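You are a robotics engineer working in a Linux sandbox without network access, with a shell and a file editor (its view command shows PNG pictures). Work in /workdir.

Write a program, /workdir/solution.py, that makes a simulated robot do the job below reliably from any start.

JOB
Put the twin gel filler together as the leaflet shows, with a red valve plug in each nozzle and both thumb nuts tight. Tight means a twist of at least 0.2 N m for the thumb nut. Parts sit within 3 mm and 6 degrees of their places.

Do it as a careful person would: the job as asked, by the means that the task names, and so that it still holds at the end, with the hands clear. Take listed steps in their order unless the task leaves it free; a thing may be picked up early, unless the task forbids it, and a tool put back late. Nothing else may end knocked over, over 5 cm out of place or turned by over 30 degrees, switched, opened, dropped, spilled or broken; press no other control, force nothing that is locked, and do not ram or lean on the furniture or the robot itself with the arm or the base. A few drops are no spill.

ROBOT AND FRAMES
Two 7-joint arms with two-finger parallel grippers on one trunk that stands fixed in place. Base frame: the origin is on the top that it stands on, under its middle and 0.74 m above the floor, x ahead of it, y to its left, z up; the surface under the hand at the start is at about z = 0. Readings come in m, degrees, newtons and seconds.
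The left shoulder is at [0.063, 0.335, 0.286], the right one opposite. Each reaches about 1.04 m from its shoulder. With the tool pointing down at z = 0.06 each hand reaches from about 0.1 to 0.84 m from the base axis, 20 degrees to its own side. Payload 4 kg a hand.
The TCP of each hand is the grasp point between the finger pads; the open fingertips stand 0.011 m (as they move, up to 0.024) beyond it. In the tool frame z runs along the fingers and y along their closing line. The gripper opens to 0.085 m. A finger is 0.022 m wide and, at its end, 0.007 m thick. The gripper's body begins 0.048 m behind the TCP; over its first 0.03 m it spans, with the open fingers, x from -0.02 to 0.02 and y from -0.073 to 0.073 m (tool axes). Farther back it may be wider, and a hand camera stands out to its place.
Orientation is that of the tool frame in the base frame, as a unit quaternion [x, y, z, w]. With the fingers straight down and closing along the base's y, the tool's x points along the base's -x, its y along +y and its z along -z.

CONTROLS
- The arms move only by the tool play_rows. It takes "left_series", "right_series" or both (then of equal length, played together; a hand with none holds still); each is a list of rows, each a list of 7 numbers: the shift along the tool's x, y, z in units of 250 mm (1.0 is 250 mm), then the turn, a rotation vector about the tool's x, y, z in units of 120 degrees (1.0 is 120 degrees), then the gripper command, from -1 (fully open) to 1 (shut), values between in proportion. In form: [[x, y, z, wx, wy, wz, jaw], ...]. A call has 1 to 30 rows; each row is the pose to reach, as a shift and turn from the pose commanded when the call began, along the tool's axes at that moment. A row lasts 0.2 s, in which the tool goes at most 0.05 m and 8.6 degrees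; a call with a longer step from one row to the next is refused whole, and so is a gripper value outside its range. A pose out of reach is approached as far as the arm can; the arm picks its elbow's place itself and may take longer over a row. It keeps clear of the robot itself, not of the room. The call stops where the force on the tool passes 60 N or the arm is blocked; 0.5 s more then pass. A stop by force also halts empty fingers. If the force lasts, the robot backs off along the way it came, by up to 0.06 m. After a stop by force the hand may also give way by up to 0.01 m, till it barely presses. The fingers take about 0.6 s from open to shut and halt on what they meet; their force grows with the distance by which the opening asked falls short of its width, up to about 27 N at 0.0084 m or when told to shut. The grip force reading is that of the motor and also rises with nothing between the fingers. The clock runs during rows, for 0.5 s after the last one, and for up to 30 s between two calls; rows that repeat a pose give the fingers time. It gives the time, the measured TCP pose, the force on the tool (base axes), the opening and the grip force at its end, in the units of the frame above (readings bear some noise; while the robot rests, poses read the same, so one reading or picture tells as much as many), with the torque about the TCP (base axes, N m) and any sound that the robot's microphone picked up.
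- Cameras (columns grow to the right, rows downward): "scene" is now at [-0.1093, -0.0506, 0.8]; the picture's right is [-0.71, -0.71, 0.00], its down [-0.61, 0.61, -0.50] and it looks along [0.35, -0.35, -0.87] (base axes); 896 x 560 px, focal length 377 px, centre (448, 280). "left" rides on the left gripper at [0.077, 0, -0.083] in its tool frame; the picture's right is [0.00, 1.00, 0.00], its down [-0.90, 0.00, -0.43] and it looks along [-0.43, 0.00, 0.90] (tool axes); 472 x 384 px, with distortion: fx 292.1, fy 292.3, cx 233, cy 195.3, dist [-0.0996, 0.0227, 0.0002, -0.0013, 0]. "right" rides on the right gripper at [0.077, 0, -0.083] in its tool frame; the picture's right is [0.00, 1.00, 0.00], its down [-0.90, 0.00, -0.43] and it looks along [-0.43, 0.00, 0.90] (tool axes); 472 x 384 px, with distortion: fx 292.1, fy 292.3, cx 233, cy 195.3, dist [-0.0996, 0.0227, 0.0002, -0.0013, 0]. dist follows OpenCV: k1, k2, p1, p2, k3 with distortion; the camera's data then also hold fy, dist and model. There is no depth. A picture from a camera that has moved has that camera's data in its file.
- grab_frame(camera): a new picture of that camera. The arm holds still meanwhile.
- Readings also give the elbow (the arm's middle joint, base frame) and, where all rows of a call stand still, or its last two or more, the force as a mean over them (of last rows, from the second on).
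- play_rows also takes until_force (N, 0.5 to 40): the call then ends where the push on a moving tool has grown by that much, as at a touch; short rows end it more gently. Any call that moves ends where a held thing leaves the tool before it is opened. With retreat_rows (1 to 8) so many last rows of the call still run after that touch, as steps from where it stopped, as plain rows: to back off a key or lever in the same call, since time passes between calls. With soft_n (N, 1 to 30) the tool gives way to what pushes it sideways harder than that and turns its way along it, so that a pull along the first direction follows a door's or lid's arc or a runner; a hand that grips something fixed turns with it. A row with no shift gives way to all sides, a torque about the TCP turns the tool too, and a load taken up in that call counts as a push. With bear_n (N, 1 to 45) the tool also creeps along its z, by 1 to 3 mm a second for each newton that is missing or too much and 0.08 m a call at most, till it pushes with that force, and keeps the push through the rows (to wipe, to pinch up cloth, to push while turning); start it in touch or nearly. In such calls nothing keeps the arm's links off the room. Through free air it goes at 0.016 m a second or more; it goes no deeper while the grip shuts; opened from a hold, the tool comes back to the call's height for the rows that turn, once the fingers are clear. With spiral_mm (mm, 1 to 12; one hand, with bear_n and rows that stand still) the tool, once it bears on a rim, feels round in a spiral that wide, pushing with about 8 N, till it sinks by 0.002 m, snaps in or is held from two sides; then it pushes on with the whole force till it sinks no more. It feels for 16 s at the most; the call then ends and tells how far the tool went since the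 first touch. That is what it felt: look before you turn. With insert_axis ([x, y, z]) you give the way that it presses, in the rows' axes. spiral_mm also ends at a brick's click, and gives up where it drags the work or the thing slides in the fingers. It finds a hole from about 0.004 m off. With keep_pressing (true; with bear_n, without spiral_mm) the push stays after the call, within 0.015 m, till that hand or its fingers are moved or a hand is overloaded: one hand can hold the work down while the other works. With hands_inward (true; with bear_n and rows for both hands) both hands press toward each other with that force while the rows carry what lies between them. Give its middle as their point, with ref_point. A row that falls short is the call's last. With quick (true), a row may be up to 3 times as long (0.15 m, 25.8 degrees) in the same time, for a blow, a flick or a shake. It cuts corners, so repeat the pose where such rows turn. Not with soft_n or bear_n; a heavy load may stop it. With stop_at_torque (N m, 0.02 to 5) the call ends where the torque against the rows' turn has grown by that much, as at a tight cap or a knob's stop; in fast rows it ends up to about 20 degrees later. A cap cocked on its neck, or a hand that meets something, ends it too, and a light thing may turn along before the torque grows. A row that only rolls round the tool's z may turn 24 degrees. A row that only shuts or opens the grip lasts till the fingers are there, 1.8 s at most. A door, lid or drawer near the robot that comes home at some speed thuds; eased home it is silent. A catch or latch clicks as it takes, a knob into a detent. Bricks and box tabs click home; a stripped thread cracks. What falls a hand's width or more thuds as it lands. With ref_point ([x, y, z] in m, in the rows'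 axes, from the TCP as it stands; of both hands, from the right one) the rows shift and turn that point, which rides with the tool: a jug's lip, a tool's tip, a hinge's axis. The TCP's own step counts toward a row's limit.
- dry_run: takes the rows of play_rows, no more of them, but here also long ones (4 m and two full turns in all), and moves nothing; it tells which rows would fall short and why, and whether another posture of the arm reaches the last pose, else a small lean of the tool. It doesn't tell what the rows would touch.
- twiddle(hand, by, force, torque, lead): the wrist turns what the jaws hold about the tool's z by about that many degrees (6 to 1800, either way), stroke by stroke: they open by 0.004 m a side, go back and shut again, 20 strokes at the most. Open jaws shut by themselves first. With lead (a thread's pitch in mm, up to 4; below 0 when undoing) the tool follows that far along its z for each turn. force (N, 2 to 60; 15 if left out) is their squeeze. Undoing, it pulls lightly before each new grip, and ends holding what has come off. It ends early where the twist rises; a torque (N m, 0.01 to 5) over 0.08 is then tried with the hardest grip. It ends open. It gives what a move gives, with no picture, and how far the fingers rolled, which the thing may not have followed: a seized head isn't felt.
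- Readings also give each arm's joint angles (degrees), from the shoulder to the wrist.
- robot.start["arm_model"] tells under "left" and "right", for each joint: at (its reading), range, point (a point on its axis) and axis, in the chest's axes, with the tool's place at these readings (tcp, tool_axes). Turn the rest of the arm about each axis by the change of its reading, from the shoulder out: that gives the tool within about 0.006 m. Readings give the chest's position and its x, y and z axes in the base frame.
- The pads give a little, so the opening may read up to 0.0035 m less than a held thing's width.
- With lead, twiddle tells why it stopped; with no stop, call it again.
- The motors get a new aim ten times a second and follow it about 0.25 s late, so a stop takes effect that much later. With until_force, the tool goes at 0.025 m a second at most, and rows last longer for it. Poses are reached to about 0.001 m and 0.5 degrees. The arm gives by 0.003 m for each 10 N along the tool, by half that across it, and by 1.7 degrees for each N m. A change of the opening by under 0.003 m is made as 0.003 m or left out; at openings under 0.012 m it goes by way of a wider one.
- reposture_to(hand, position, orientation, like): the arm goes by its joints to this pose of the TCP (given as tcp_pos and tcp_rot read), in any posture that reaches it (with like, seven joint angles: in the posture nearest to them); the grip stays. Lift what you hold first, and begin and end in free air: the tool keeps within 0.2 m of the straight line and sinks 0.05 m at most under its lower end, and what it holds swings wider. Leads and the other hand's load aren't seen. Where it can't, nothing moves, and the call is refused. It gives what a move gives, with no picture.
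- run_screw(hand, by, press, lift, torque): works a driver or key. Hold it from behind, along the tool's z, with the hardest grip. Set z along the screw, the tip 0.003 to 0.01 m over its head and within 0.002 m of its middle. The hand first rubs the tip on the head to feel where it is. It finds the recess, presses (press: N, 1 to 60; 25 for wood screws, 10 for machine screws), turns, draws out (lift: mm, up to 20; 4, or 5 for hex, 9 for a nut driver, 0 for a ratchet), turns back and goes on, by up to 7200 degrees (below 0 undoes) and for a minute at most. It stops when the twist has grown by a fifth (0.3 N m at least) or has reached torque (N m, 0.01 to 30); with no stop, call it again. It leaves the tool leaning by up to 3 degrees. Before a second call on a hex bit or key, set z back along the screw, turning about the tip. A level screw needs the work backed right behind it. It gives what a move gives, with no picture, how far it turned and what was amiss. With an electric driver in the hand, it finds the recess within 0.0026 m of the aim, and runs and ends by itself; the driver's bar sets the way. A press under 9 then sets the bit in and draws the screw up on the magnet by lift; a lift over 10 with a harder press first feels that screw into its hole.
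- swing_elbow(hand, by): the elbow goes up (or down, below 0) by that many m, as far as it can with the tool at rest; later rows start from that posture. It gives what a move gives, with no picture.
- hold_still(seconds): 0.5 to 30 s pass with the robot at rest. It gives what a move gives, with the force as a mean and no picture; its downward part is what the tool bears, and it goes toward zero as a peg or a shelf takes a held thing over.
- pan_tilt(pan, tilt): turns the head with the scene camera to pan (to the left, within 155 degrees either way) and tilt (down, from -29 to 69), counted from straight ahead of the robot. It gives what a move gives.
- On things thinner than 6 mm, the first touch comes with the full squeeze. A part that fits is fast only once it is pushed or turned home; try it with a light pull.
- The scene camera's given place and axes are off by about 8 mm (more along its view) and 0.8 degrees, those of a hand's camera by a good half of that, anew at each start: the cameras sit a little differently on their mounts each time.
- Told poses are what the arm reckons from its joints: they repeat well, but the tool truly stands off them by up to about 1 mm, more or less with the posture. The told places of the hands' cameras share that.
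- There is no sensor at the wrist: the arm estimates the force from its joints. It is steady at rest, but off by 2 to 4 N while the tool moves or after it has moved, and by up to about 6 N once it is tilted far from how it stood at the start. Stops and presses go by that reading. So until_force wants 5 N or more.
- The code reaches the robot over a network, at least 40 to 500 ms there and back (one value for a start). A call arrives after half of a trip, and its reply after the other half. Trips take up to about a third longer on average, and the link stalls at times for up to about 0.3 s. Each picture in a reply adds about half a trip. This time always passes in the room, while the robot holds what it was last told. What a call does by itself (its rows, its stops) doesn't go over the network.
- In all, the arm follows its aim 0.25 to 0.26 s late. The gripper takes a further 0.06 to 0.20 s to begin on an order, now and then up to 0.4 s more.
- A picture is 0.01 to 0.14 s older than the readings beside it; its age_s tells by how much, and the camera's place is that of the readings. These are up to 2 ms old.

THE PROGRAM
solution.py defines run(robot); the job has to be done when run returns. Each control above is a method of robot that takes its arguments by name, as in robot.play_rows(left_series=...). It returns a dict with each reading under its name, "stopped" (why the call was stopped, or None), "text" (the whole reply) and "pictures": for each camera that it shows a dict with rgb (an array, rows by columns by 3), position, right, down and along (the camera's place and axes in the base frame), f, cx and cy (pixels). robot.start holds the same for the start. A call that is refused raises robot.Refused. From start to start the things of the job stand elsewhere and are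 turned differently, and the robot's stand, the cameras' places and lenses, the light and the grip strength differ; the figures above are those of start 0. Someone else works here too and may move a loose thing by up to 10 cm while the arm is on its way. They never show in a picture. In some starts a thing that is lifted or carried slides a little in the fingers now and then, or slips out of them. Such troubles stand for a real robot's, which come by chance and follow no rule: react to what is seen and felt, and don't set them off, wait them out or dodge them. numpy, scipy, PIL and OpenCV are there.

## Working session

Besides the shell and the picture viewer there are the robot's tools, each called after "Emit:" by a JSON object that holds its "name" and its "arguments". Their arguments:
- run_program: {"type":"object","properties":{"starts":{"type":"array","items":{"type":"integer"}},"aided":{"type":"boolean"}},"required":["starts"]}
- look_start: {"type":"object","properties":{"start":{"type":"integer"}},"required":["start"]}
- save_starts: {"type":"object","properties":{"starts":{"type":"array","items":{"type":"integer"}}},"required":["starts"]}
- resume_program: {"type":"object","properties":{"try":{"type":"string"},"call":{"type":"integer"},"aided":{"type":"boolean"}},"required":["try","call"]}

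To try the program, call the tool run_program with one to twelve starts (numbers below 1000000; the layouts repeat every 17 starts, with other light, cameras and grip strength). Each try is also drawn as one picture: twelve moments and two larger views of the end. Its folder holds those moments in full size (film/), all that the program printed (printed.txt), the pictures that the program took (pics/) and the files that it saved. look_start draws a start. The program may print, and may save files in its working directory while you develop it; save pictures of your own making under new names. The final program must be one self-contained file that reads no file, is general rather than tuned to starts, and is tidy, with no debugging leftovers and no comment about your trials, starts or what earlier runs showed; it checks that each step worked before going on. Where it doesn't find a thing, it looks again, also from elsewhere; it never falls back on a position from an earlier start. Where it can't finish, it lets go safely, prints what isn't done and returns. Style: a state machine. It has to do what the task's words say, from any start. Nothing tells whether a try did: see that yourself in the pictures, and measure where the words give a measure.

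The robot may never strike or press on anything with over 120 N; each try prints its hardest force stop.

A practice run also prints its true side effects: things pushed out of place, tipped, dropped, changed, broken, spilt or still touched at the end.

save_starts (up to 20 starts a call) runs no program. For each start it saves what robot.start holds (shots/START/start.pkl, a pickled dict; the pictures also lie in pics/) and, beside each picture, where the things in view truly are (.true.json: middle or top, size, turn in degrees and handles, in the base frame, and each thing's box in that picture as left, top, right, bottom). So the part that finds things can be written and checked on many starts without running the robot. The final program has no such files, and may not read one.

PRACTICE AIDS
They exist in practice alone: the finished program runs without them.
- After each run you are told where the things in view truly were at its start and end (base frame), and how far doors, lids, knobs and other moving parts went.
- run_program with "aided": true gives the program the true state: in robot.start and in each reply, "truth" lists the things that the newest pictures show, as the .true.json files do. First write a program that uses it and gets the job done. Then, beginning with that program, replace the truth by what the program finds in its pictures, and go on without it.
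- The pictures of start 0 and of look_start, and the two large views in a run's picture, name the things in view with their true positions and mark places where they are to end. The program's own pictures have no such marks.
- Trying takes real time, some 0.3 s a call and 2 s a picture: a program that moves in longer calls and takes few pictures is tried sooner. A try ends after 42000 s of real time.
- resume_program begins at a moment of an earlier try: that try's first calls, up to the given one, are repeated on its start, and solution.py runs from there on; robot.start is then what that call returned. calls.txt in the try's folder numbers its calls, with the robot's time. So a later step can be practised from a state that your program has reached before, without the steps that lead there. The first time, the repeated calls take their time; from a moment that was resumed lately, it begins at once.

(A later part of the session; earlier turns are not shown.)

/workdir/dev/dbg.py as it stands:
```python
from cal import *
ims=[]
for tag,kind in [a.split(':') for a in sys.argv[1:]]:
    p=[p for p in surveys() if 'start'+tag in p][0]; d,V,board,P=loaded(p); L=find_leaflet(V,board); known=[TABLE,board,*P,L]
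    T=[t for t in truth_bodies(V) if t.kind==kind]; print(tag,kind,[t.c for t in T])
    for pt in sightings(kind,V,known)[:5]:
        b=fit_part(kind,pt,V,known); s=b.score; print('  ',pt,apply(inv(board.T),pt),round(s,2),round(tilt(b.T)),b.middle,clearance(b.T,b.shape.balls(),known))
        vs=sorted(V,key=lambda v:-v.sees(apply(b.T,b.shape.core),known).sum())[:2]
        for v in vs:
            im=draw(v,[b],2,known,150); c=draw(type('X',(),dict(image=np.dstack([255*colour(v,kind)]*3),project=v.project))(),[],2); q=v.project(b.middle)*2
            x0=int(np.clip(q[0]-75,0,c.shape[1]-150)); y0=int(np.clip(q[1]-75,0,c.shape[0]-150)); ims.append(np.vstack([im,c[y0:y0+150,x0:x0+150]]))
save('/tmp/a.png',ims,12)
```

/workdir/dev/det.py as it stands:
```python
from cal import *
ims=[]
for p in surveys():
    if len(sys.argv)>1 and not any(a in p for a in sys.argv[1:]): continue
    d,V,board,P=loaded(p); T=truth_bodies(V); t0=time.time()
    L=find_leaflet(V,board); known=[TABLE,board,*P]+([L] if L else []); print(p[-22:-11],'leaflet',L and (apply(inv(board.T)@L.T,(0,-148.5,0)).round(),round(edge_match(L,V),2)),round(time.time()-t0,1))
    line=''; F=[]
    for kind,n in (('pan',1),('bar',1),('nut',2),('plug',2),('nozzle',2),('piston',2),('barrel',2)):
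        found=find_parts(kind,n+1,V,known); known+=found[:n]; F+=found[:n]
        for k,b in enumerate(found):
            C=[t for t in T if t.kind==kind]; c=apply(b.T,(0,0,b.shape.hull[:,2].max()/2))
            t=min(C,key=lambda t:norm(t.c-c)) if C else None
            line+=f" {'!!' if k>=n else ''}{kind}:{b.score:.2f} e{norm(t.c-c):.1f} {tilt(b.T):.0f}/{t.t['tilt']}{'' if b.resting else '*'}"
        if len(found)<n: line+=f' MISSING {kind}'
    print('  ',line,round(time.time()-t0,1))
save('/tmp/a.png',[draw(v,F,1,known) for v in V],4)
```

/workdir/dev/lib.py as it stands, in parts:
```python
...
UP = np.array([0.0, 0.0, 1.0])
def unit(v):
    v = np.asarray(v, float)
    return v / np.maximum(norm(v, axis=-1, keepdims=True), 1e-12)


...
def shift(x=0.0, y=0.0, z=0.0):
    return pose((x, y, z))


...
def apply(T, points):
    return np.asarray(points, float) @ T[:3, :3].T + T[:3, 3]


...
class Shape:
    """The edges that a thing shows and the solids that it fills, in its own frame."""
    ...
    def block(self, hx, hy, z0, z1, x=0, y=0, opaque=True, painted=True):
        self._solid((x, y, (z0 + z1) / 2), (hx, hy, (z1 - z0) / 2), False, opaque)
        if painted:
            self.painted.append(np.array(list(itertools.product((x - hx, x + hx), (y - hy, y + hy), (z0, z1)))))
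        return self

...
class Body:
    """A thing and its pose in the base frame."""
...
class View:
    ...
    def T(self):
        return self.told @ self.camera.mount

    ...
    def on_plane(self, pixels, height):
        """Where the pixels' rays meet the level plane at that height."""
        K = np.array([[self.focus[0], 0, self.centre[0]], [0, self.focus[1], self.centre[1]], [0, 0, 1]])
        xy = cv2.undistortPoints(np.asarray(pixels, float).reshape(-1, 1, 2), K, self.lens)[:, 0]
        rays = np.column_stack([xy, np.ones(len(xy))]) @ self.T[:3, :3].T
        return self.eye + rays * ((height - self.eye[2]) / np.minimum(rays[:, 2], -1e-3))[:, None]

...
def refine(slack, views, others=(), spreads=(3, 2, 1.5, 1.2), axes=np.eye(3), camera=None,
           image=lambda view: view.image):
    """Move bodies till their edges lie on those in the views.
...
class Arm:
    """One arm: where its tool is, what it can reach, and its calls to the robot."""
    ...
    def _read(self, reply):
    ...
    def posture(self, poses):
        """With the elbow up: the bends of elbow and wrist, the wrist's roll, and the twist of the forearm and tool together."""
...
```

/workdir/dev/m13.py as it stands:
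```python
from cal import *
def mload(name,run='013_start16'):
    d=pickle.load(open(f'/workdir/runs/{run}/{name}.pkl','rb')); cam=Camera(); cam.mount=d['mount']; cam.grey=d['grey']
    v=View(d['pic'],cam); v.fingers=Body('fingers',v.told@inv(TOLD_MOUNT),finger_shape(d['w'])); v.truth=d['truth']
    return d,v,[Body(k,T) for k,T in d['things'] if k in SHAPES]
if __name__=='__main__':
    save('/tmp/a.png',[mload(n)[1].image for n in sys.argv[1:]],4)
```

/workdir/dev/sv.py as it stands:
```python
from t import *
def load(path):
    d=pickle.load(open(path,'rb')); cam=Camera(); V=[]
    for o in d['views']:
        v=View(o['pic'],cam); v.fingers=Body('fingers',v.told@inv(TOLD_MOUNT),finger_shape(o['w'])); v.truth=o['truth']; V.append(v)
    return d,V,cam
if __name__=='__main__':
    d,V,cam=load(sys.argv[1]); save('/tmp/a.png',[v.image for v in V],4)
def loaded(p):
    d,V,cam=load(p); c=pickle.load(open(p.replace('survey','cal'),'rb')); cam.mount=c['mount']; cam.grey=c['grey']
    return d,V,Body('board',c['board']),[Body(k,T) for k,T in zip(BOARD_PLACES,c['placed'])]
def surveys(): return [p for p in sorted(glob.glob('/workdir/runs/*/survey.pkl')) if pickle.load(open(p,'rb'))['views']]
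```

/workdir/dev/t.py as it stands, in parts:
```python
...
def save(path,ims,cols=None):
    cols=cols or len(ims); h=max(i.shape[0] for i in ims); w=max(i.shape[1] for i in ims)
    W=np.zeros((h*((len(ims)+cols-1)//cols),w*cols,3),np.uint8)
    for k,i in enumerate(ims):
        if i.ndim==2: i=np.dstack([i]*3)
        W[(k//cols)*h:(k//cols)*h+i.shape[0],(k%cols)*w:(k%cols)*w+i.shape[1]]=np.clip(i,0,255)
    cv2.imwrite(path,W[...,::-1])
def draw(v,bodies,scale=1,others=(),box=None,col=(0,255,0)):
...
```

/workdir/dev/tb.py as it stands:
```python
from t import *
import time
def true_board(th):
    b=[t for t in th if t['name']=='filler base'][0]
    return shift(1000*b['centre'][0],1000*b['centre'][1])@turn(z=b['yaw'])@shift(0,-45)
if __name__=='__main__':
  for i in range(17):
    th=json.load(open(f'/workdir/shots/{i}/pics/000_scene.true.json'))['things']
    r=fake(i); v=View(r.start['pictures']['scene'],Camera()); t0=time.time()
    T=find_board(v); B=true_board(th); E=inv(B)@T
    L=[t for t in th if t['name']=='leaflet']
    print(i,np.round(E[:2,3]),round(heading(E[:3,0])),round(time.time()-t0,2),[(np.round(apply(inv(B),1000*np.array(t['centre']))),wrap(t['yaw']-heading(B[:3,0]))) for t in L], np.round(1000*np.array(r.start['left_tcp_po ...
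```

Emit:
{"name": "run_program", "arguments": {"starts": [18,21,23,28,33], "aided": true}}

```text
start 18: the program ran to its end; ended at 47 s after 22 calls; force stops 0; side effects: none; picture: runs/016_start18/film.png
truly, at the start (base frame, m): drip pan middle [0.595, -0.613, 0.016], turned 120.0 degrees; nozzle plate middle [0.679, -0.516, 0.022], turned 135.0 degrees; nozzle middle [0.284, -0.307, 0.021], turned 137.0 degrees; valve plug middle [0.467, -0.041, 0.018], turned 3.0 degrees; barrel middle [0.359, -0.419, 0.028], turned 1.0 degrees; piston middle [0.344, -0.339, 0.055], turned 47.0 degrees; nozzle middle [0.235, -0.146, 0.029], turned -114.0 degrees; valve plug middle [0.363, -0.006, 0.018], turned -7.0 degrees; barrel middle [0.313, -0.155, 0.036], turned -44.0 degrees; piston middle [0.205, -0.062, 0.047], turned 165.0 degrees; clamp plate middle [0.738, -0.457, 0.022], turned 135.0 degrees; push bar middle [0.53, -0.239, 0.015], turned 145.0 degrees; thumb nut middle [0.39, -0.22, 0.014], turned -53.0 degrees; thumb nut middle [0.301, 0.034, 0.006], turned -84.0 degrees; leaflet middle [0.29, -0.59, 0.133], turned 128.0 degrees; filler board middle [0.53, -0.318, 0.018], turned 135.0 degrees
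truly, at the end (base frame, m): drip pan middle [0.595, -0.613, 0.016], turned 120.0 degrees; nozzle plate middle [0.679, -0.516, 0.022], turned 135.0 degrees; nozzle middle [0.284, -0.307, 0.021], turned 137.0 degrees; valve plug middle [0.467, -0.041, 0.018], turned 3.0 degrees; barrel middle [0.359, -0.419, 0.028], turned 1.0 degrees; piston middle [0.344, -0.339, 0.055], turned 47.0 degrees; nozzle middle [0.235, -0.146, 0.029], turned -114.0 degrees; valve plug middle [0.363, -0.006, 0.018], turned -7.0 degrees; barrel middle [0.313, -0.155, 0.036], turned -44.0 degrees; piston middle [0.205, -0.062, 0.047], turned 165.0 degrees; clamp plate middle [0.738, -0.457, 0.022], turned 135.0 degrees; push bar middle [0.53, -0.239, 0.015], turned 145.0 degrees; thumb nut middle [0.39, -0.22, 0.014], turned -53.0 degrees; thumb nut middle [0.301, 0.034, 0.006], turned -84.0 degrees; filler base middle [0.499, -0.35, 0.092], turned 135.0 degrees; filler board middle [0.53, -0.318, 0.018], turned 135.0 degrees

start 21: the program ran to its end; ended at 43 s after 22 calls; force stops 0; side effects: none; picture: runs/016_start21/film.png
truly, at the start (base frame, m): drip pan middle [0.668, -0.662, 0.016], turned -151.0 degrees; nozzle plate middle [0.679, -0.516, 0.022], turned 135.0 degrees; nozzle middle [0.144, -0.194, 0.021], turned -52.0 degrees; valve plug middle [0.733, -0.31, 0.018], turned -176.0 degrees; barrel middle [0.304, -0.354, 0.028], turned -127.0 degrees; piston middle [0.157, -0.101, 0.047], turned -158.0 degrees; nozzle middle [0.249, -0.245, 0.029], turned -73.0 degrees; valve plug middle [0.311, -0.291, 0.018], turned -177.0 degrees; barrel middle [0.296, 0.005, 0.028], turned -84.0 degrees; piston middle [0.335, -0.147, 0.055], turned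 172.0 degrees; clamp plate middle [0.738, -0.457, 0.022], turned 135.0 degrees; push bar middle [0.501, -0.08, 0.015], turned -8.0 degrees; thumb nut middle [0.4, -0.21, 0.014], turned 71.0 degrees; thumb nut middle [0.364, -0.066, 0.014], turned -46.0 degrees; leaflet middle [0.259, -0.595, 0.133], turned 151.0 degrees; filler base middle [0.499, -0.35, 0.092], turned 135.0 degrees
truly, at the end (base frame, m): drip pan middle [0.668, -0.662, 0.016], turned -151.0 degrees; nozzle plate middle [0.679, -0.516, 0.022], turned 135.0 degrees; nozzle middle [0.144, -0.194, 0.021], turned -52.0 degrees; valve plug middle [0.733, -0.31, 0.018], turned -176.0 degrees; barrel middle [0.304, -0.354, 0.028], turned -127.0 degrees; piston middle [0.157, -0.101, 0.047], turned -158.0 degrees; nozzle middle [0.249, -0.245, 0.029], turned -73.0 degrees; valve plug middle [0.311, -0.291, 0.018], turned -177.0 degrees; barrel middle [0.296, 0.005, 0.028], turned -84.0 degrees; piston middle [0.335, -0.147, 0.055], turned 172.0 degrees; clamp plate middle [0.738, -0.457, 0.022], turned 135.0 degrees; push bar middle [0.501, -0.08, 0.015], turned -8.0 degrees; thumb nut middle [0.4, -0.21, 0.014], turned 71.0 degrees; thumb nut middle [0.364, -0.066, 0.014], turned -46.0 degrees; filler base middle [0.499, -0.35, 0.092], turned 135.0 degrees; filler board middle [0.53, -0.318, 0.018], turned 135.0 degrees

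start 23: the program ran to its end; ended at 48 s after 22 calls; force stops 0; side effects: none; picture: runs/016_start23/film.png
truly, at the start (base frame, m): drip pan middle [0.574, -0.568, 0.016], turned 171.0 degrees; nozzle plate middle [0.679, -0.516, 0.022], turned 135.0 degrees; nozzle middle [0.33, -0.085, 0.029], turned 170.0 degrees; valve plug middle [0.482, -0.162, 0.018], turned 53.0 degrees; barrel middle [0.315, -0.305, 0.036], turned -171.0 degrees; piston middle [0.464, -0.457, 0.055], turned -125.0 degrees; nozzle middle [0.474, -0.08, 0.029], turned -86.0 degrees; valve plug middle [0.368, -0.179, 0.018], turned -42.0 degrees; barrel middle [0.166, -0.103, 0.028], turned -10.0 degrees; piston middle [0.155, -0.215, 0.047], turned 4.0 degrees; clamp plate middle [0.738, -0.457, 0.022], turned 135.0 degrees; push bar middle [0.792, -0.367, 0.015], turned -165.0 degrees; thumb nut middle [0.306, -0.176, 0.014], turned -11.0 degrees; thumb nut middle [0.43, -0.146, 0.014], turned -72.0 degrees; leaflet middle [0.269, -0.599, 0.133], turned 124.0 degrees; filler base middle [0.499, -0.35, 0.092], turned 135.0 degrees
truly, at the end (base frame, m): drip pan middle [0.574, -0.568, 0.016], turned 171.0 degrees; nozzle plate middle [0.679, -0.516, 0.022], turned 135.0 degrees; nozzle middle [0.33, -0.085, 0.029], turned 170.0 degrees; valve plug middle [0.482, -0.162, 0.018], turned 53.0 degrees; barrel middle [0.315, -0.305, 0.036], turned -171.0 degrees; piston middle [0.464, -0.457, 0.055], turned -125.0 degrees; nozzle middle [0.474, -0.08, 0.029], turned -86.0 degrees; valve plug middle [0.368, -0.179, 0.018], turned -42.0 degrees; barrel middle [0.166, -0.103, 0.028], turned -10.0 degrees; piston middle [0.155, -0.215, 0.047], turned 4.0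 degrees; clamp plate middle [0.738, -0.457, 0.022], turned 135.0 degrees; push bar middle [0.792, -0.367, 0.015], turned -165.0 degrees; thumb nut middle [0.306, -0.176, 0.014], turned -11.0 degrees; thumb nut middle [0.43, -0.146, 0.014], turned -72.0 degrees; filler base middle [0.499, -0.35, 0.092], turned 135.0 degrees; filler board middle [0.53, -0.318, 0.018], turned 135.0 degrees

start 28: the program ran to its end; ended at 45 s after 22 calls; force stops 0; side effects: none; picture: runs/016_start28/film.png
truly, at the start (base frame, m): drip pan middle [0.604, -0.543, 0.016], turned -47.0 degrees; nozzle plate middle [0.679, -0.516, 0.022], turned 135.0 degrees; nozzle middle [0.188, -0.249, 0.021], turned -174.0 degrees; valve plug middle [0.501, -0.185, 0.018], turned 47.0 degrees; barrel middle [0.294, -0.353, 0.028], turned -3.0 degrees; piston middle [0.348, -0.402, 0.047], turned -78.0 degrees; nozzle middle [0.279, -0.238, 0.029], turned -9.0 degrees; valve plug middle [0.311, -0.089, 0.018], turned -58.0 degrees; barrel middle [0.371, -0.11, 0.036], turned 72.0 degrees; piston middle [0.125, -0.179, 0.047], turned -63.0 degrees; clamp plate middle [0.738, -0.457, 0.022], turned 135.0 degrees; push bar middle [0.631, -0.298, 0.015], turned 148.0 degrees; thumb nut middle [0.451, -0.115, 0.014], turned -101.0 degrees; thumb nut middle [0.187, -0.154, 0.014], turned -125.0 degrees; leaflet middle [0.266, -0.594, 0.133], turned 132.0 degrees; filler base middle [0.499, -0.35, 0.092], turned 135.0 degrees
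truly, at the end (base frame, m): drip pan middle [0.604, -0.543, 0.016], turned -47.0 degrees; nozzle plate middle [0.679, -0.516, 0.022], turned 135.0 degrees; nozzle middle [0.188, -0.249, 0.021], turned -174.0 degrees; valve plug middle [0.501, -0.185, 0.018], turned 47.0 degrees; barrel middle [0.294, -0.353, 0.028], turned -3.0 degrees; piston middle [0.348, -0.402, 0.047], turned -78.0 degrees; nozzle middle [0.279, -0.238, 0.029], turned -9.0 degrees; valve plug middle [0.311, -0.089, 0.018], turned -58.0 degrees; barrel middle [0.371, -0.11, 0.036], turned 72.0 degrees; piston middle [0.125, -0.179, 0.047], turned -63.0 degrees; clamp plate middle [0.738, -0.457, 0.022], turned 135.0 degrees; push bar middle [0.631, -0.298, 0.015], turned 148.0 degrees; thumb nut middle [0.451, -0.115, 0.014], turned -101.0 degrees; thumb nut middle [0.187, -0.154, 0.014], turned -125.0 degrees; filler base middle [0.499, -0.35, 0.092], turned 135.0 degrees; filler board middle [0.53, -0.318, 0.018], turned 135.0 degrees

start 33: the program ran to its end; ended at 49 s after 22 calls; force stops 0; side effects: none; picture: runs/016_start33/film.png
truly, at the start (base frame, m): drip pan middle [0.657, -0.634, 0.016], turned -42.0 degrees; nozzle plate middle [0.679, -0.516, 0.022], turned 135.0 degrees; nozzle middle [0.255, -0.068, 0.021], turned 113.0 degrees; valve plug middle [0.475, -0.15, 0.018], turned 149.0 degrees; barrel middle [0.369, -0.367, 0.036], turned -23.0 degrees; piston middle [0.281, -0.343, 0.047], turned 59.0 degrees; nozzle middle [0.149, -0.149, 0.021], turned -83.0 degrees; valve plug middle [0.353, -0.003, 0.018], turned -109.0 degrees; barrel middle [0.33, -0.271, 0.036], turned 20.0 degrees; piston middle [0.411, -0.173, 0.055], turned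 82.0 degrees; clamp plate middle [0.738, -0.457, 0.022], turned 135.0 degrees; push bar middle [0.545, -0.176, 0.015], turned 55.0 degrees; thumb nut middle [0.396, -0.041, 0.014], turned 11.0 degrees; thumb nut middle [0.306, -0.1, 0.014], turned -1.0 degrees; leaflet middle [0.304, -0.589, 0.133], turned 130.0 degrees; filler base middle [0.499, -0.35, 0.092], turned 135.0 degrees
truly, at the end (base frame, m): drip pan middle [0.657, -0.634, 0.016], turned -42.0 degrees; nozzle plate middle [0.679, -0.516, 0.022], turned 135.0 degrees; nozzle middle [0.255, -0.068, 0.021], turned 113.0 degrees; valve plug middle [0.475, -0.15, 0.018], turned 149.0 degrees; barrel middle [0.369, -0.367, 0.036], turned -23.0 degrees; piston middle [0.281, -0.343, 0.047], turned 59.0 degrees; nozzle middle [0.149, -0.149, 0.021], turned -83.0 degrees; valve plug middle [0.353, -0.003, 0.018], turned -109.0 degrees; barrel middle [0.33, -0.271, 0.036], turned 20.0 degrees; piston middle [0.411, -0.173, 0.055], turned 82.0 degrees; clamp plate middle [0.738, -0.457, 0.022], turned 135.0 degrees; push bar middle [0.545, -0.176, 0.015], turned 55.0 degrees; thumb nut middle [0.396, -0.041, 0.014], turned 11.0 degrees; thumb nut middle [0.306, -0.1, 0.014], turned -1.0 degrees; filler base middle [0.499, -0.35, 0.092], turned 135.0 degrees; filler board middle [0.53, -0.318, 0.018], turned 135.0 degrees
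```

```bash
cd /workdir; cd dev; python3 cal.py | cut -c1-250
```

```text
010_start14 2.1 [ 4.82 -2.23  6.86] [-0.32  0.05  0.31] board [1.73 1.  ] [array([ 0.04, 44.15]), array([-245.08,   35.12]), array([-245.35,  -47.76])] [0.73 0.77 0.73 0.85]
011_start19 2.1 [-1.06 -2.17  1.29] [-0.32  0.17  0.3 ] board [ 0.83 -0.54] [array([ 0.32, 44.45]), array([-244.73,   35.38]), array([-244.93,  -47.7 ])] [0.75 0.81 0.78 0.86]
011_start20 2.1 [ 2.16 -2.17  6.51] [0.67 0.38 0.14] board [ 0.85 -0.43] [array([-0.28, 44.29]), array([-245.37,   35.07]), array([-245.56,  -47.95])] [0.73 0.77 0.73 0.81]
011_start22 2.1 [ 1.69  0.5  -2.11] [0.08 0.31 0.22] board [-0.99  2.38] [array([ 0.28, 44.36]), array([-244.98,   35.3 ]), array([-245.26,  -47.76])] [0.72 0.79 0.72 0.85]
011_start24 2.1 [ 1.44 -5.29 -1.96] [-0.46 -0.2   0.09] board [-0.39  0.59] [array([ 0.09, 44.28]), array([-244.95,   35.31]), array([-245.14,  -47.63])] [0.72 0.76 0.68 0.8 ]
011_start26 2.1 [ 0.99 -2.24  5.1 ] [-0.1   0.35  0.26] board [-0.8   0.72] [array([ 0.36, 44.22]), array([-245.04,   34.84]), array([-245.23,  -48.2 ])] [0.72 0.77 0.69 0.8 ]
011_start27 2.1 [-2.23  1.28  2.54] [-0.01  0.28 -0.28] board [ 0.59 -1.32] [array([ 0.21, 44.42]), array([-244.91,   35.36]), array([-245.14,  -47.6 ])] [0.76 0.82 0.73 0.84]
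011_start30 2.1 [5.4  2.04 2.05] [-0.14 -0.1  -0.46] board [-0.32  0.8 ] [array([-0.2 , 44.33]), array([-245.34,   35.34]), array([-245.55,  -47.84])] [0.72 0.79 0.74 0.8 ]
015_start17 2.1 [-2.8  -5.76 -0.89] [ 0.42  0.03 -0.47] board [0.27 1.79] [array([ 0.07, 44.18]), array([-245.01,   34.99]), array([-245.35,  -48.22])] [0.71 0.76 0.64 0.79]
015_start25 2.1 [  1.56   1.38 -10.38] [ 0.02 -0.19  0.44] board [1.16 2.7 ] [array([ 0.13, 44.12]), array([-244.6 ,   35.26]), array([-244.94,  -47.67])] [0.68 0.78 0.69 0.77]
015_start29 2.1 [ 4.19  6.12 10.41] [ 0.05 -0.01 -0.11] board [-0.19  0.21] [array([ 0.11, 44.01]), array([-245.22,   34.62]), array([-245.43,  -48.32])] [0.74 0.79 0.75 0.81]
015_start32 2.2 [ 2.    4.36 -5.08] [-0.14  0.02 -0.41] board [ 1.14 -1.39] [array([-0.1 , 44.05]), array([-245.5 ,   34.53]), array([-245.58,  -48.37])] [0.74 0.77 0.72 0.83]
016_start18 2.2 [ 4.39  2.14 -3.32] [ 0.14  0.26 -0.31] board [ 1.77 -0.37] [array([-0.36, 44.19]), array([-245.51,   34.92]), array([-245.71,  -48.07])] [0.73 0.77 0.73 0.83]
016_start21 2.2 [-2.7  -0.11  6.94] [-0.19 -0.13  0.23] board [-0.03  0.24] [array([ 0.27, 44.47]), array([-244.85,   35.26]), array([-245.08,  -47.98])] [0.7  0.74 0.66 0.78]
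016_start23 2.2 [-0.22  2.44 -7.12] [-0.19 -0.31 -0.77] board [0.83 1.3 ] [array([ 0.25, 44.04]), array([-244.93,   34.93]), array([-244.93,  -47.97])] [0.71 0.77 0.68 0.78]
016_start28 2.2 [ 0.06  1.44 -3.37] [ 0.31 -0.14  0.08] board [1.53 0.55] [array([ 0.07, 44.35]), array([-245.21,   35.29]), array([-245.42,  -47.62])] [0.75 0.77 0.71 0.82]
016_start33 2.1 [3.06 3.89 8.72] [-0.13 -0.14 -0.47] board [1.56 0.59] [array([-0.08, 44.05]), array([-245.01,   34.78]), array([-245.47,  -48.03])] [0.67 0.73 0.64 0.77]
```

```bash
cd /workdir/dev; (python3 det.py 015_ > /tmp/d1.txt &  python3 det.py 016_ > /tmp/d2.txt; wait); cat /tmp/d1.txt /tmp/d2.txt | grep -v leaflet; python3 - <<'EOF'
from cal import *
for p in surveys()[-9:-5]:
    d=pickle.load(open(p,'rb')); r=R_(); r.start=d['start']; arm=Arm(r,d['side']); s=''
    for o in d['log']:
        arm._read(o); T=arm.reading; e=1000*np.array(o[d['side']+'_elbow'])-arm.shoulder
        out=unit(T[:3,3]-arm.hand*T[:3,2]-arm.shoulder); hinge=unit(np.cross(UP,out)); up=np.cross(out,hinge)
        s+=f"{arm.posture(T)[3][0]:.0f}:{np.degrees(np.arctan2(e@hinge,e@up)):.0f}(q7 {arm.joints[6]:.0f}) "
    print(s)
print(arm.upper_arm,arm.forearm,arm.hand,arm.shoulder, r.start['arm_model']['right']['range'])
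EOF
```

```text
    pan:0.59 e3.6 174/14* bar:0.66 e0.4 0/0 nut:0.74 e0.4 0/0 nut:0.69 e1.1 0/0 plug:0.70 e1.1 0/0 plug:0.69 e1.5 4/0* nozzle:0.80 e1.1 0/0 nozzle:0.76 e1.4 0/0 !!nozzle:0.31 e367.8 63/0* piston:0.73 e1.1 0/0 piston:0.66 e1.0 0/0 barrel:0.41 e488.5 0/0 barrel:0.37 e0.9 0/0 !!barrel:0.36 e0.3 0/0 14.1
    pan:0.65 e6.0 180/9 !!pan:0.62 e2.4 7/9* bar:0.68 e2.4 0/0 nut:0.77 e2.5 0/0 nut:0.72 e2.2 0/0 plug:0.79 e1.7 0/0 plug:0.57 e3.2 180/180 nozzle:0.82 e2.2 0/0 nozzle:0.74 e3.0 0/0 piston:0.60 e2.9 1/0* piston:0.41 e44.6 100/100 barrel:0.36 e4.0 3/0* barrel:0.36 e2.1 0/0 !!barrel:0.31 e697.4 42/0* 13.9
    pan:0.81 e2.2 0/0 bar:0.62 e0.9 0/0 nut:0.77 e0.5 0/0 nut:0.76 e1.3 0/0 plug:0.76 e0.9 4/0* plug:0.73 e0.9 0/0 nozzle:0.83 e0.8 0/0 nozzle:0.81 e1.0 0/0 piston:0.66 e1.4 0/0 piston:0.40 e52.7 12/100* !!piston:0.32 e263.1 85/100* barrel:0.46 e1.3 0/0 barrel:0.43 e0.9 0/0 13.5
    pan:0.68 e2.9 180/0 bar:0.70 e2.1 0/0 nut:0.71 e2.9 0/0 nut:0.71 e3.6 0/0 plug:0.72 e2.7 4/0* plug:0.70 e2.5 0/0 nozzle:0.81 e3.0 0/0 nozzle:0.79 e3.0 0/0 piston:0.77 e2.3 0/0 piston:0.74 e2.7 0/0 barrel:0.44 e2.7 3/0* barrel:0.40 e2.7 90/90 14.9
    pan:0.66 e3.8 9/10* bar:0.66 e1.9 0/0 nut:0.80 e3.2 0/0 nut:0.79 e2.0 0/0 plug:0.70 e2.0 4/0* plug:0.68 e2.3 3/0* nozzle:0.82 e2.0 0/0 nozzle:0.79 e1.8 0/0 piston:0.73 e1.8 0/0 piston:0.63 e2.3 0/0 barrel:0.49 e2.1 0/0 barrel:0.41 e1.7 0/0 13.9
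    pan:0.67 e1.7 0/0 !!pan:0.66 e1.6 0/0 bar:0.69 e0.2 0/0 nut:0.68 e0.6 0/0 nut:0.68 e0.3 0/0 plug:0.61 e1.0 0/0 plug:0.59 e1.4 3/0* nozzle:0.75 e0.9 0/0 nozzle:0.71 e1.2 0/0 piston:0.69 e0.8 0/0 piston:0.63 e0.9 0/0 !!piston:0.33 e181.6 86/0* barrel:0.42 e1.5 0/0 barrel:0.35 e1.6 3/0* !!barrel:0.32 e665.0 90/0 15.1
    pan:0.72 e0.3 0/0 bar:0.54 e0.5 0/0 nut:0.74 e0.3 0/0 nut:0.64 e1.2 0/0 plug:0.73 e0.7 0/0 plug:0.72 e1.0 0/0 nozzle:0.81 e1.3 0/0 nozzle:0.80 e1.4 0/0 piston:0.68 e0.8 0/0 piston:0.61 e0.8 0/0 barrel:0.41 e0.5 0/0 barrel:0.32 e1.6 0/0 14.8
    pan:0.79 e1.2 0/0 bar:0.63 e1.5 0/0 nut:0.75 e1.3 0/0 nut:0.68 e1.7 0/0 plug:0.73 e1.4 1/0* plug:0.63 e1.2 0/0 nozzle:0.79 e1.7 0/0 nozzle:0.75 e1.3 0/0 piston:0.68 e1.4 0/0 piston:0.65 e1.7 0/0 !!piston:0.36 e258.1 38/0* barrel:0.43 e0.9 0/0 barrel:0.42 e0.2 0/0 !!barrel:0.31 e662.3 5/0* 13.7
    pan:0.73 e6.5 178/0* bar:0.73 e1.1 0/0 nut:0.66 e1.4 0/0 nut:0.63 e1.3 0/0 plug:0.64 e1.3 2/0* plug:0.62 e1.1 5/0* nozzle:0.76 e1.3 2/0* nozzle:0.74 e0.7 1/0* piston:0.58 e1.3 0/0 piston:0.44 e1.1 0/0 !!piston:0.32 e435.3 85/0* barrel:0.42 e1.7 0/0 barrel:0.41 e1.4 0/0 16.9
-3:10(q7 6) 156:-8(q7 152) -10:21(q7 -7) -31:25(q7 -30) 105:-5(q7 101) 123:-7(q7 118) 49:3(q7 54) 100:4(q7 105) -43:-0(q7 -42) -66:2(q7 -62) -91:-0(q7 -90) -91:0(q7 -90) 
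-2:8(q7 4) 156:-15(q7 148) -9:9(q7 -12) -17:8(q7 -20) 119:-13(q7 110) 125:-15(q7 115) 51:-1(q7 52) 109:1(q7 112) -39:-1(q7 -39) -62:2(q7 -59) -85:-0(q7 -84) -80:-0(q7 -79) 
2:-2(q7 2) 155:-26(q7 140) -9:1(q7 -16) -30:4(q7 -38) 105:-21(q7 89) 123:-25(q7 106) 49:-9(q7 43) 103:5(q7 111) -42:-8(q7 -48) -64:-6(q7 -69) -88:-8(q7 -94) -87:2(q7 -84) 
3:-6(q7 0) 153:-31(q7 136) -11:-6(q7 -17) -18:-6(q7 -24) 117:-28(q7 98) 122:-30(q7 102) 48:-13(q7 40) 104:4(q7 110) -42:-10(q7 -49) -65:-8(q7 -70) -87:-8(q7 -94) -85:0(q7 -84) 
420.84707436312306 314.4058841688559 309.5007269781446 [  58.3 -335.   285.9] [[-175.0, 175.0], [-126.0, 126.0], [-175.0, 175.0], [2.0, 145.0], [-175.0, 175.0], [-117.0, 117.0], [-175.0, 175.0]]
```

```bash
cd /workdir/dev; python3 dbg.py 25:piston 29:piston 17:barrel 23:barrel
```

```text
25 piston [array([ 357., -417.,   47.]), array([231.,  11.,  11.])]
   [248.97 -11.82  12.  ] [414.66 -22.05  12.  ] 0.4 100 [275.25  14.9   10.81] [0.41]
   [ 352.92 -418.13    9.  ] [ 54.9 193.5   9. ] 0.6 1 [ 354.74 -417.1    48.86] [1.25]
   [ 227.97 -181.64   36.  ] [310.09 113.39  36.  ] 0.16 100 [ 254.06 -150.5    46.78] [0.38]
   [ 280.99 -128.31   36.  ] [309.94  38.19  36.  ] 0.13 100 [ 256.44 -160.91   46.78] [0.41]
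   [  8.55 -56.68  12.  ] [553.93 179.    12.  ] 0.15 100 [  3.11 -98.57  10.81] [0.41]
29 piston [array([ 405., -460.,   47.]), array([255.,  42.,  11.])]
   [277.48  15.84  12.  ] [415.28 -58.99  12.  ] 0.4 12 [280.84  19.72  51.11] [2.72]
   [ 406.46 -460.1    12.  ] [-11.44 188.12  12.  ] 0.66 0 [ 406.11 -460.61   47.5 ] [0.]
   [ 231.05 -180.42   36.  ] [310.04 113.06  36.  ] 0.16 100 [ 254.37 -147.58   46.78] [0.38]
   [ 283.95 -127.48   36.  ] [309.76  38.22  36.  ] 0.16 100 [260.67 -98.52  46.78] [1.27]
   [ 657.62 -492.71   24.  ] [-212.74   34.42   24.  ] 0.13 100 [ 684.89 -462.45   36.81] [0.41]
17 barrel [array([ 430., -477.,   28.]), array([ 448., -119.,   36.])]
   [  77.24 -321.88    6.  ] [318.97 320.45   6.  ] 0.13 0 [  81.54 -315.47   28.  ] [-0.]
   [ 427.6 -473.3   27. ] [-36.33 181.01  27.  ] 0.37 0 [ 429.67 -477.79   28.  ] [0.]
   [ 444.74 -115.54   36.  ] [203.6  -84.92  36.  ] 0.36 0 [ 447.78 -119.2    36.  ] [-0.]
   [ 448.52 -118.5    12.  ] [198.82 -85.48  12.  ] 0.36 0 [ 447.75 -119.22   36.  ] [-0.]
   [ 683.24 -872.03   33.  ] [-498.69  283.8    33.  ] 0.41 0 [ 691.29 -889.73   28.  ] [0.]
23 barrel [array([ 315., -305.,   36.]), array([ 166., -103.,   28.])]
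   [ 320.8  -302.93   15.  ] [159.04 135.74  15.  ] 0.41 0 [ 314.48 -305.3    36.  ] [-0.]
   [ 311.44 -304.88   36.  ] [164.32 143.72  36.  ] 0.41 0 [ 314.46 -305.04   36.  ] [-0.]
   [ 164.84 -102.39    3.  ] [410.99 103.13   3.  ] 0.32 0 [ 164.48 -102.72   28.  ] [0.]
   [ 172.16 -107.41   27.  ] [402.25 101.55  27.  ] 0.32 0 [ 164.45 -102.67   28.  ] [0.]
   [ 164.23 -419.74   36.  ] [187.99 328.93  36.  ] 0.19 90 [ 168.84 -428.97   20.  ] [-31.]
```

View /tmp/a.png

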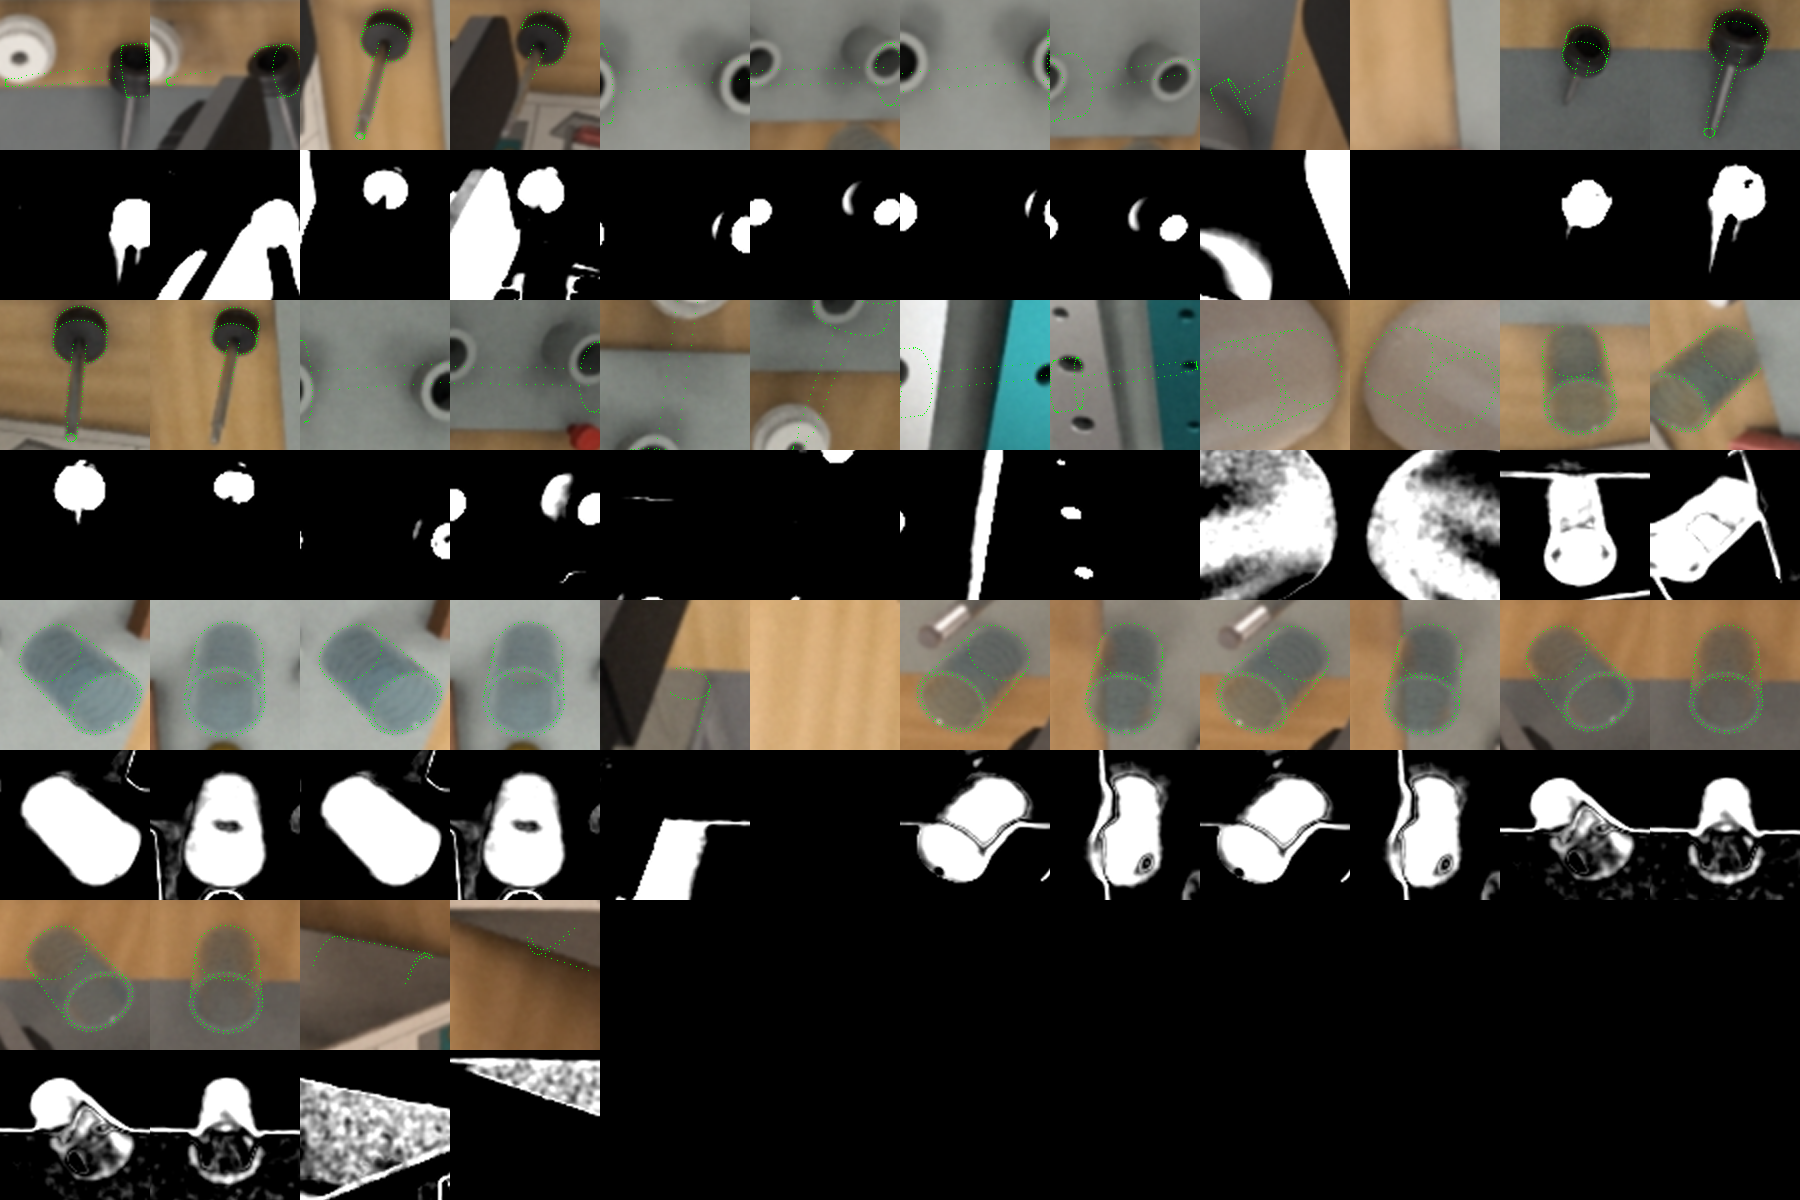

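```bash
cd /workdir/dev; python3 - <<'EOF'
from m13 import *
ims=[]
for n,kind in (('0_a','pan'),('0_e','pan'),('4_a','plug'),('2_a','nozzle'),('8_a','piston'),('11_a','nut'),('13_a','bar'),('6_a','barrel')):
    d,v,T=mload(n); b=max([b for b in T if b.kind==kind],key=lambda b:-norm(b.middle-v.fingers.T[:3,3])); refine({b:(3,3,0,0,0,3)},[v],T)
    s=1.5 if kind in('pan','bar') else 4
    ims.append(np.vstack([draw(v,[b],s,T,380),draw(v,[b],s,[Body('x',shift(*v.eye),Shape().block(5,5,-5,5))],380)]))
save('/tmp/a.png',ims,4)
d,v,T=mload('11_c15'); board=[b for b in T if b.kind=='board'][0]
print(apply(inv(board.T),v.on_plane([(105,18),(155,19),(201,16),(252,17),(105,27),(252,26)],18)))
EOF
```

```text
[[-193.42  -68.62   18.  ]
 [-190.97  -25.49   18.  ]
 [-192.34   13.66   18.  ]
 [-191.25   56.53   18.  ]
 [-186.41  -69.71   18.  ]
 [-184.29   56.62   18.  ]]
```

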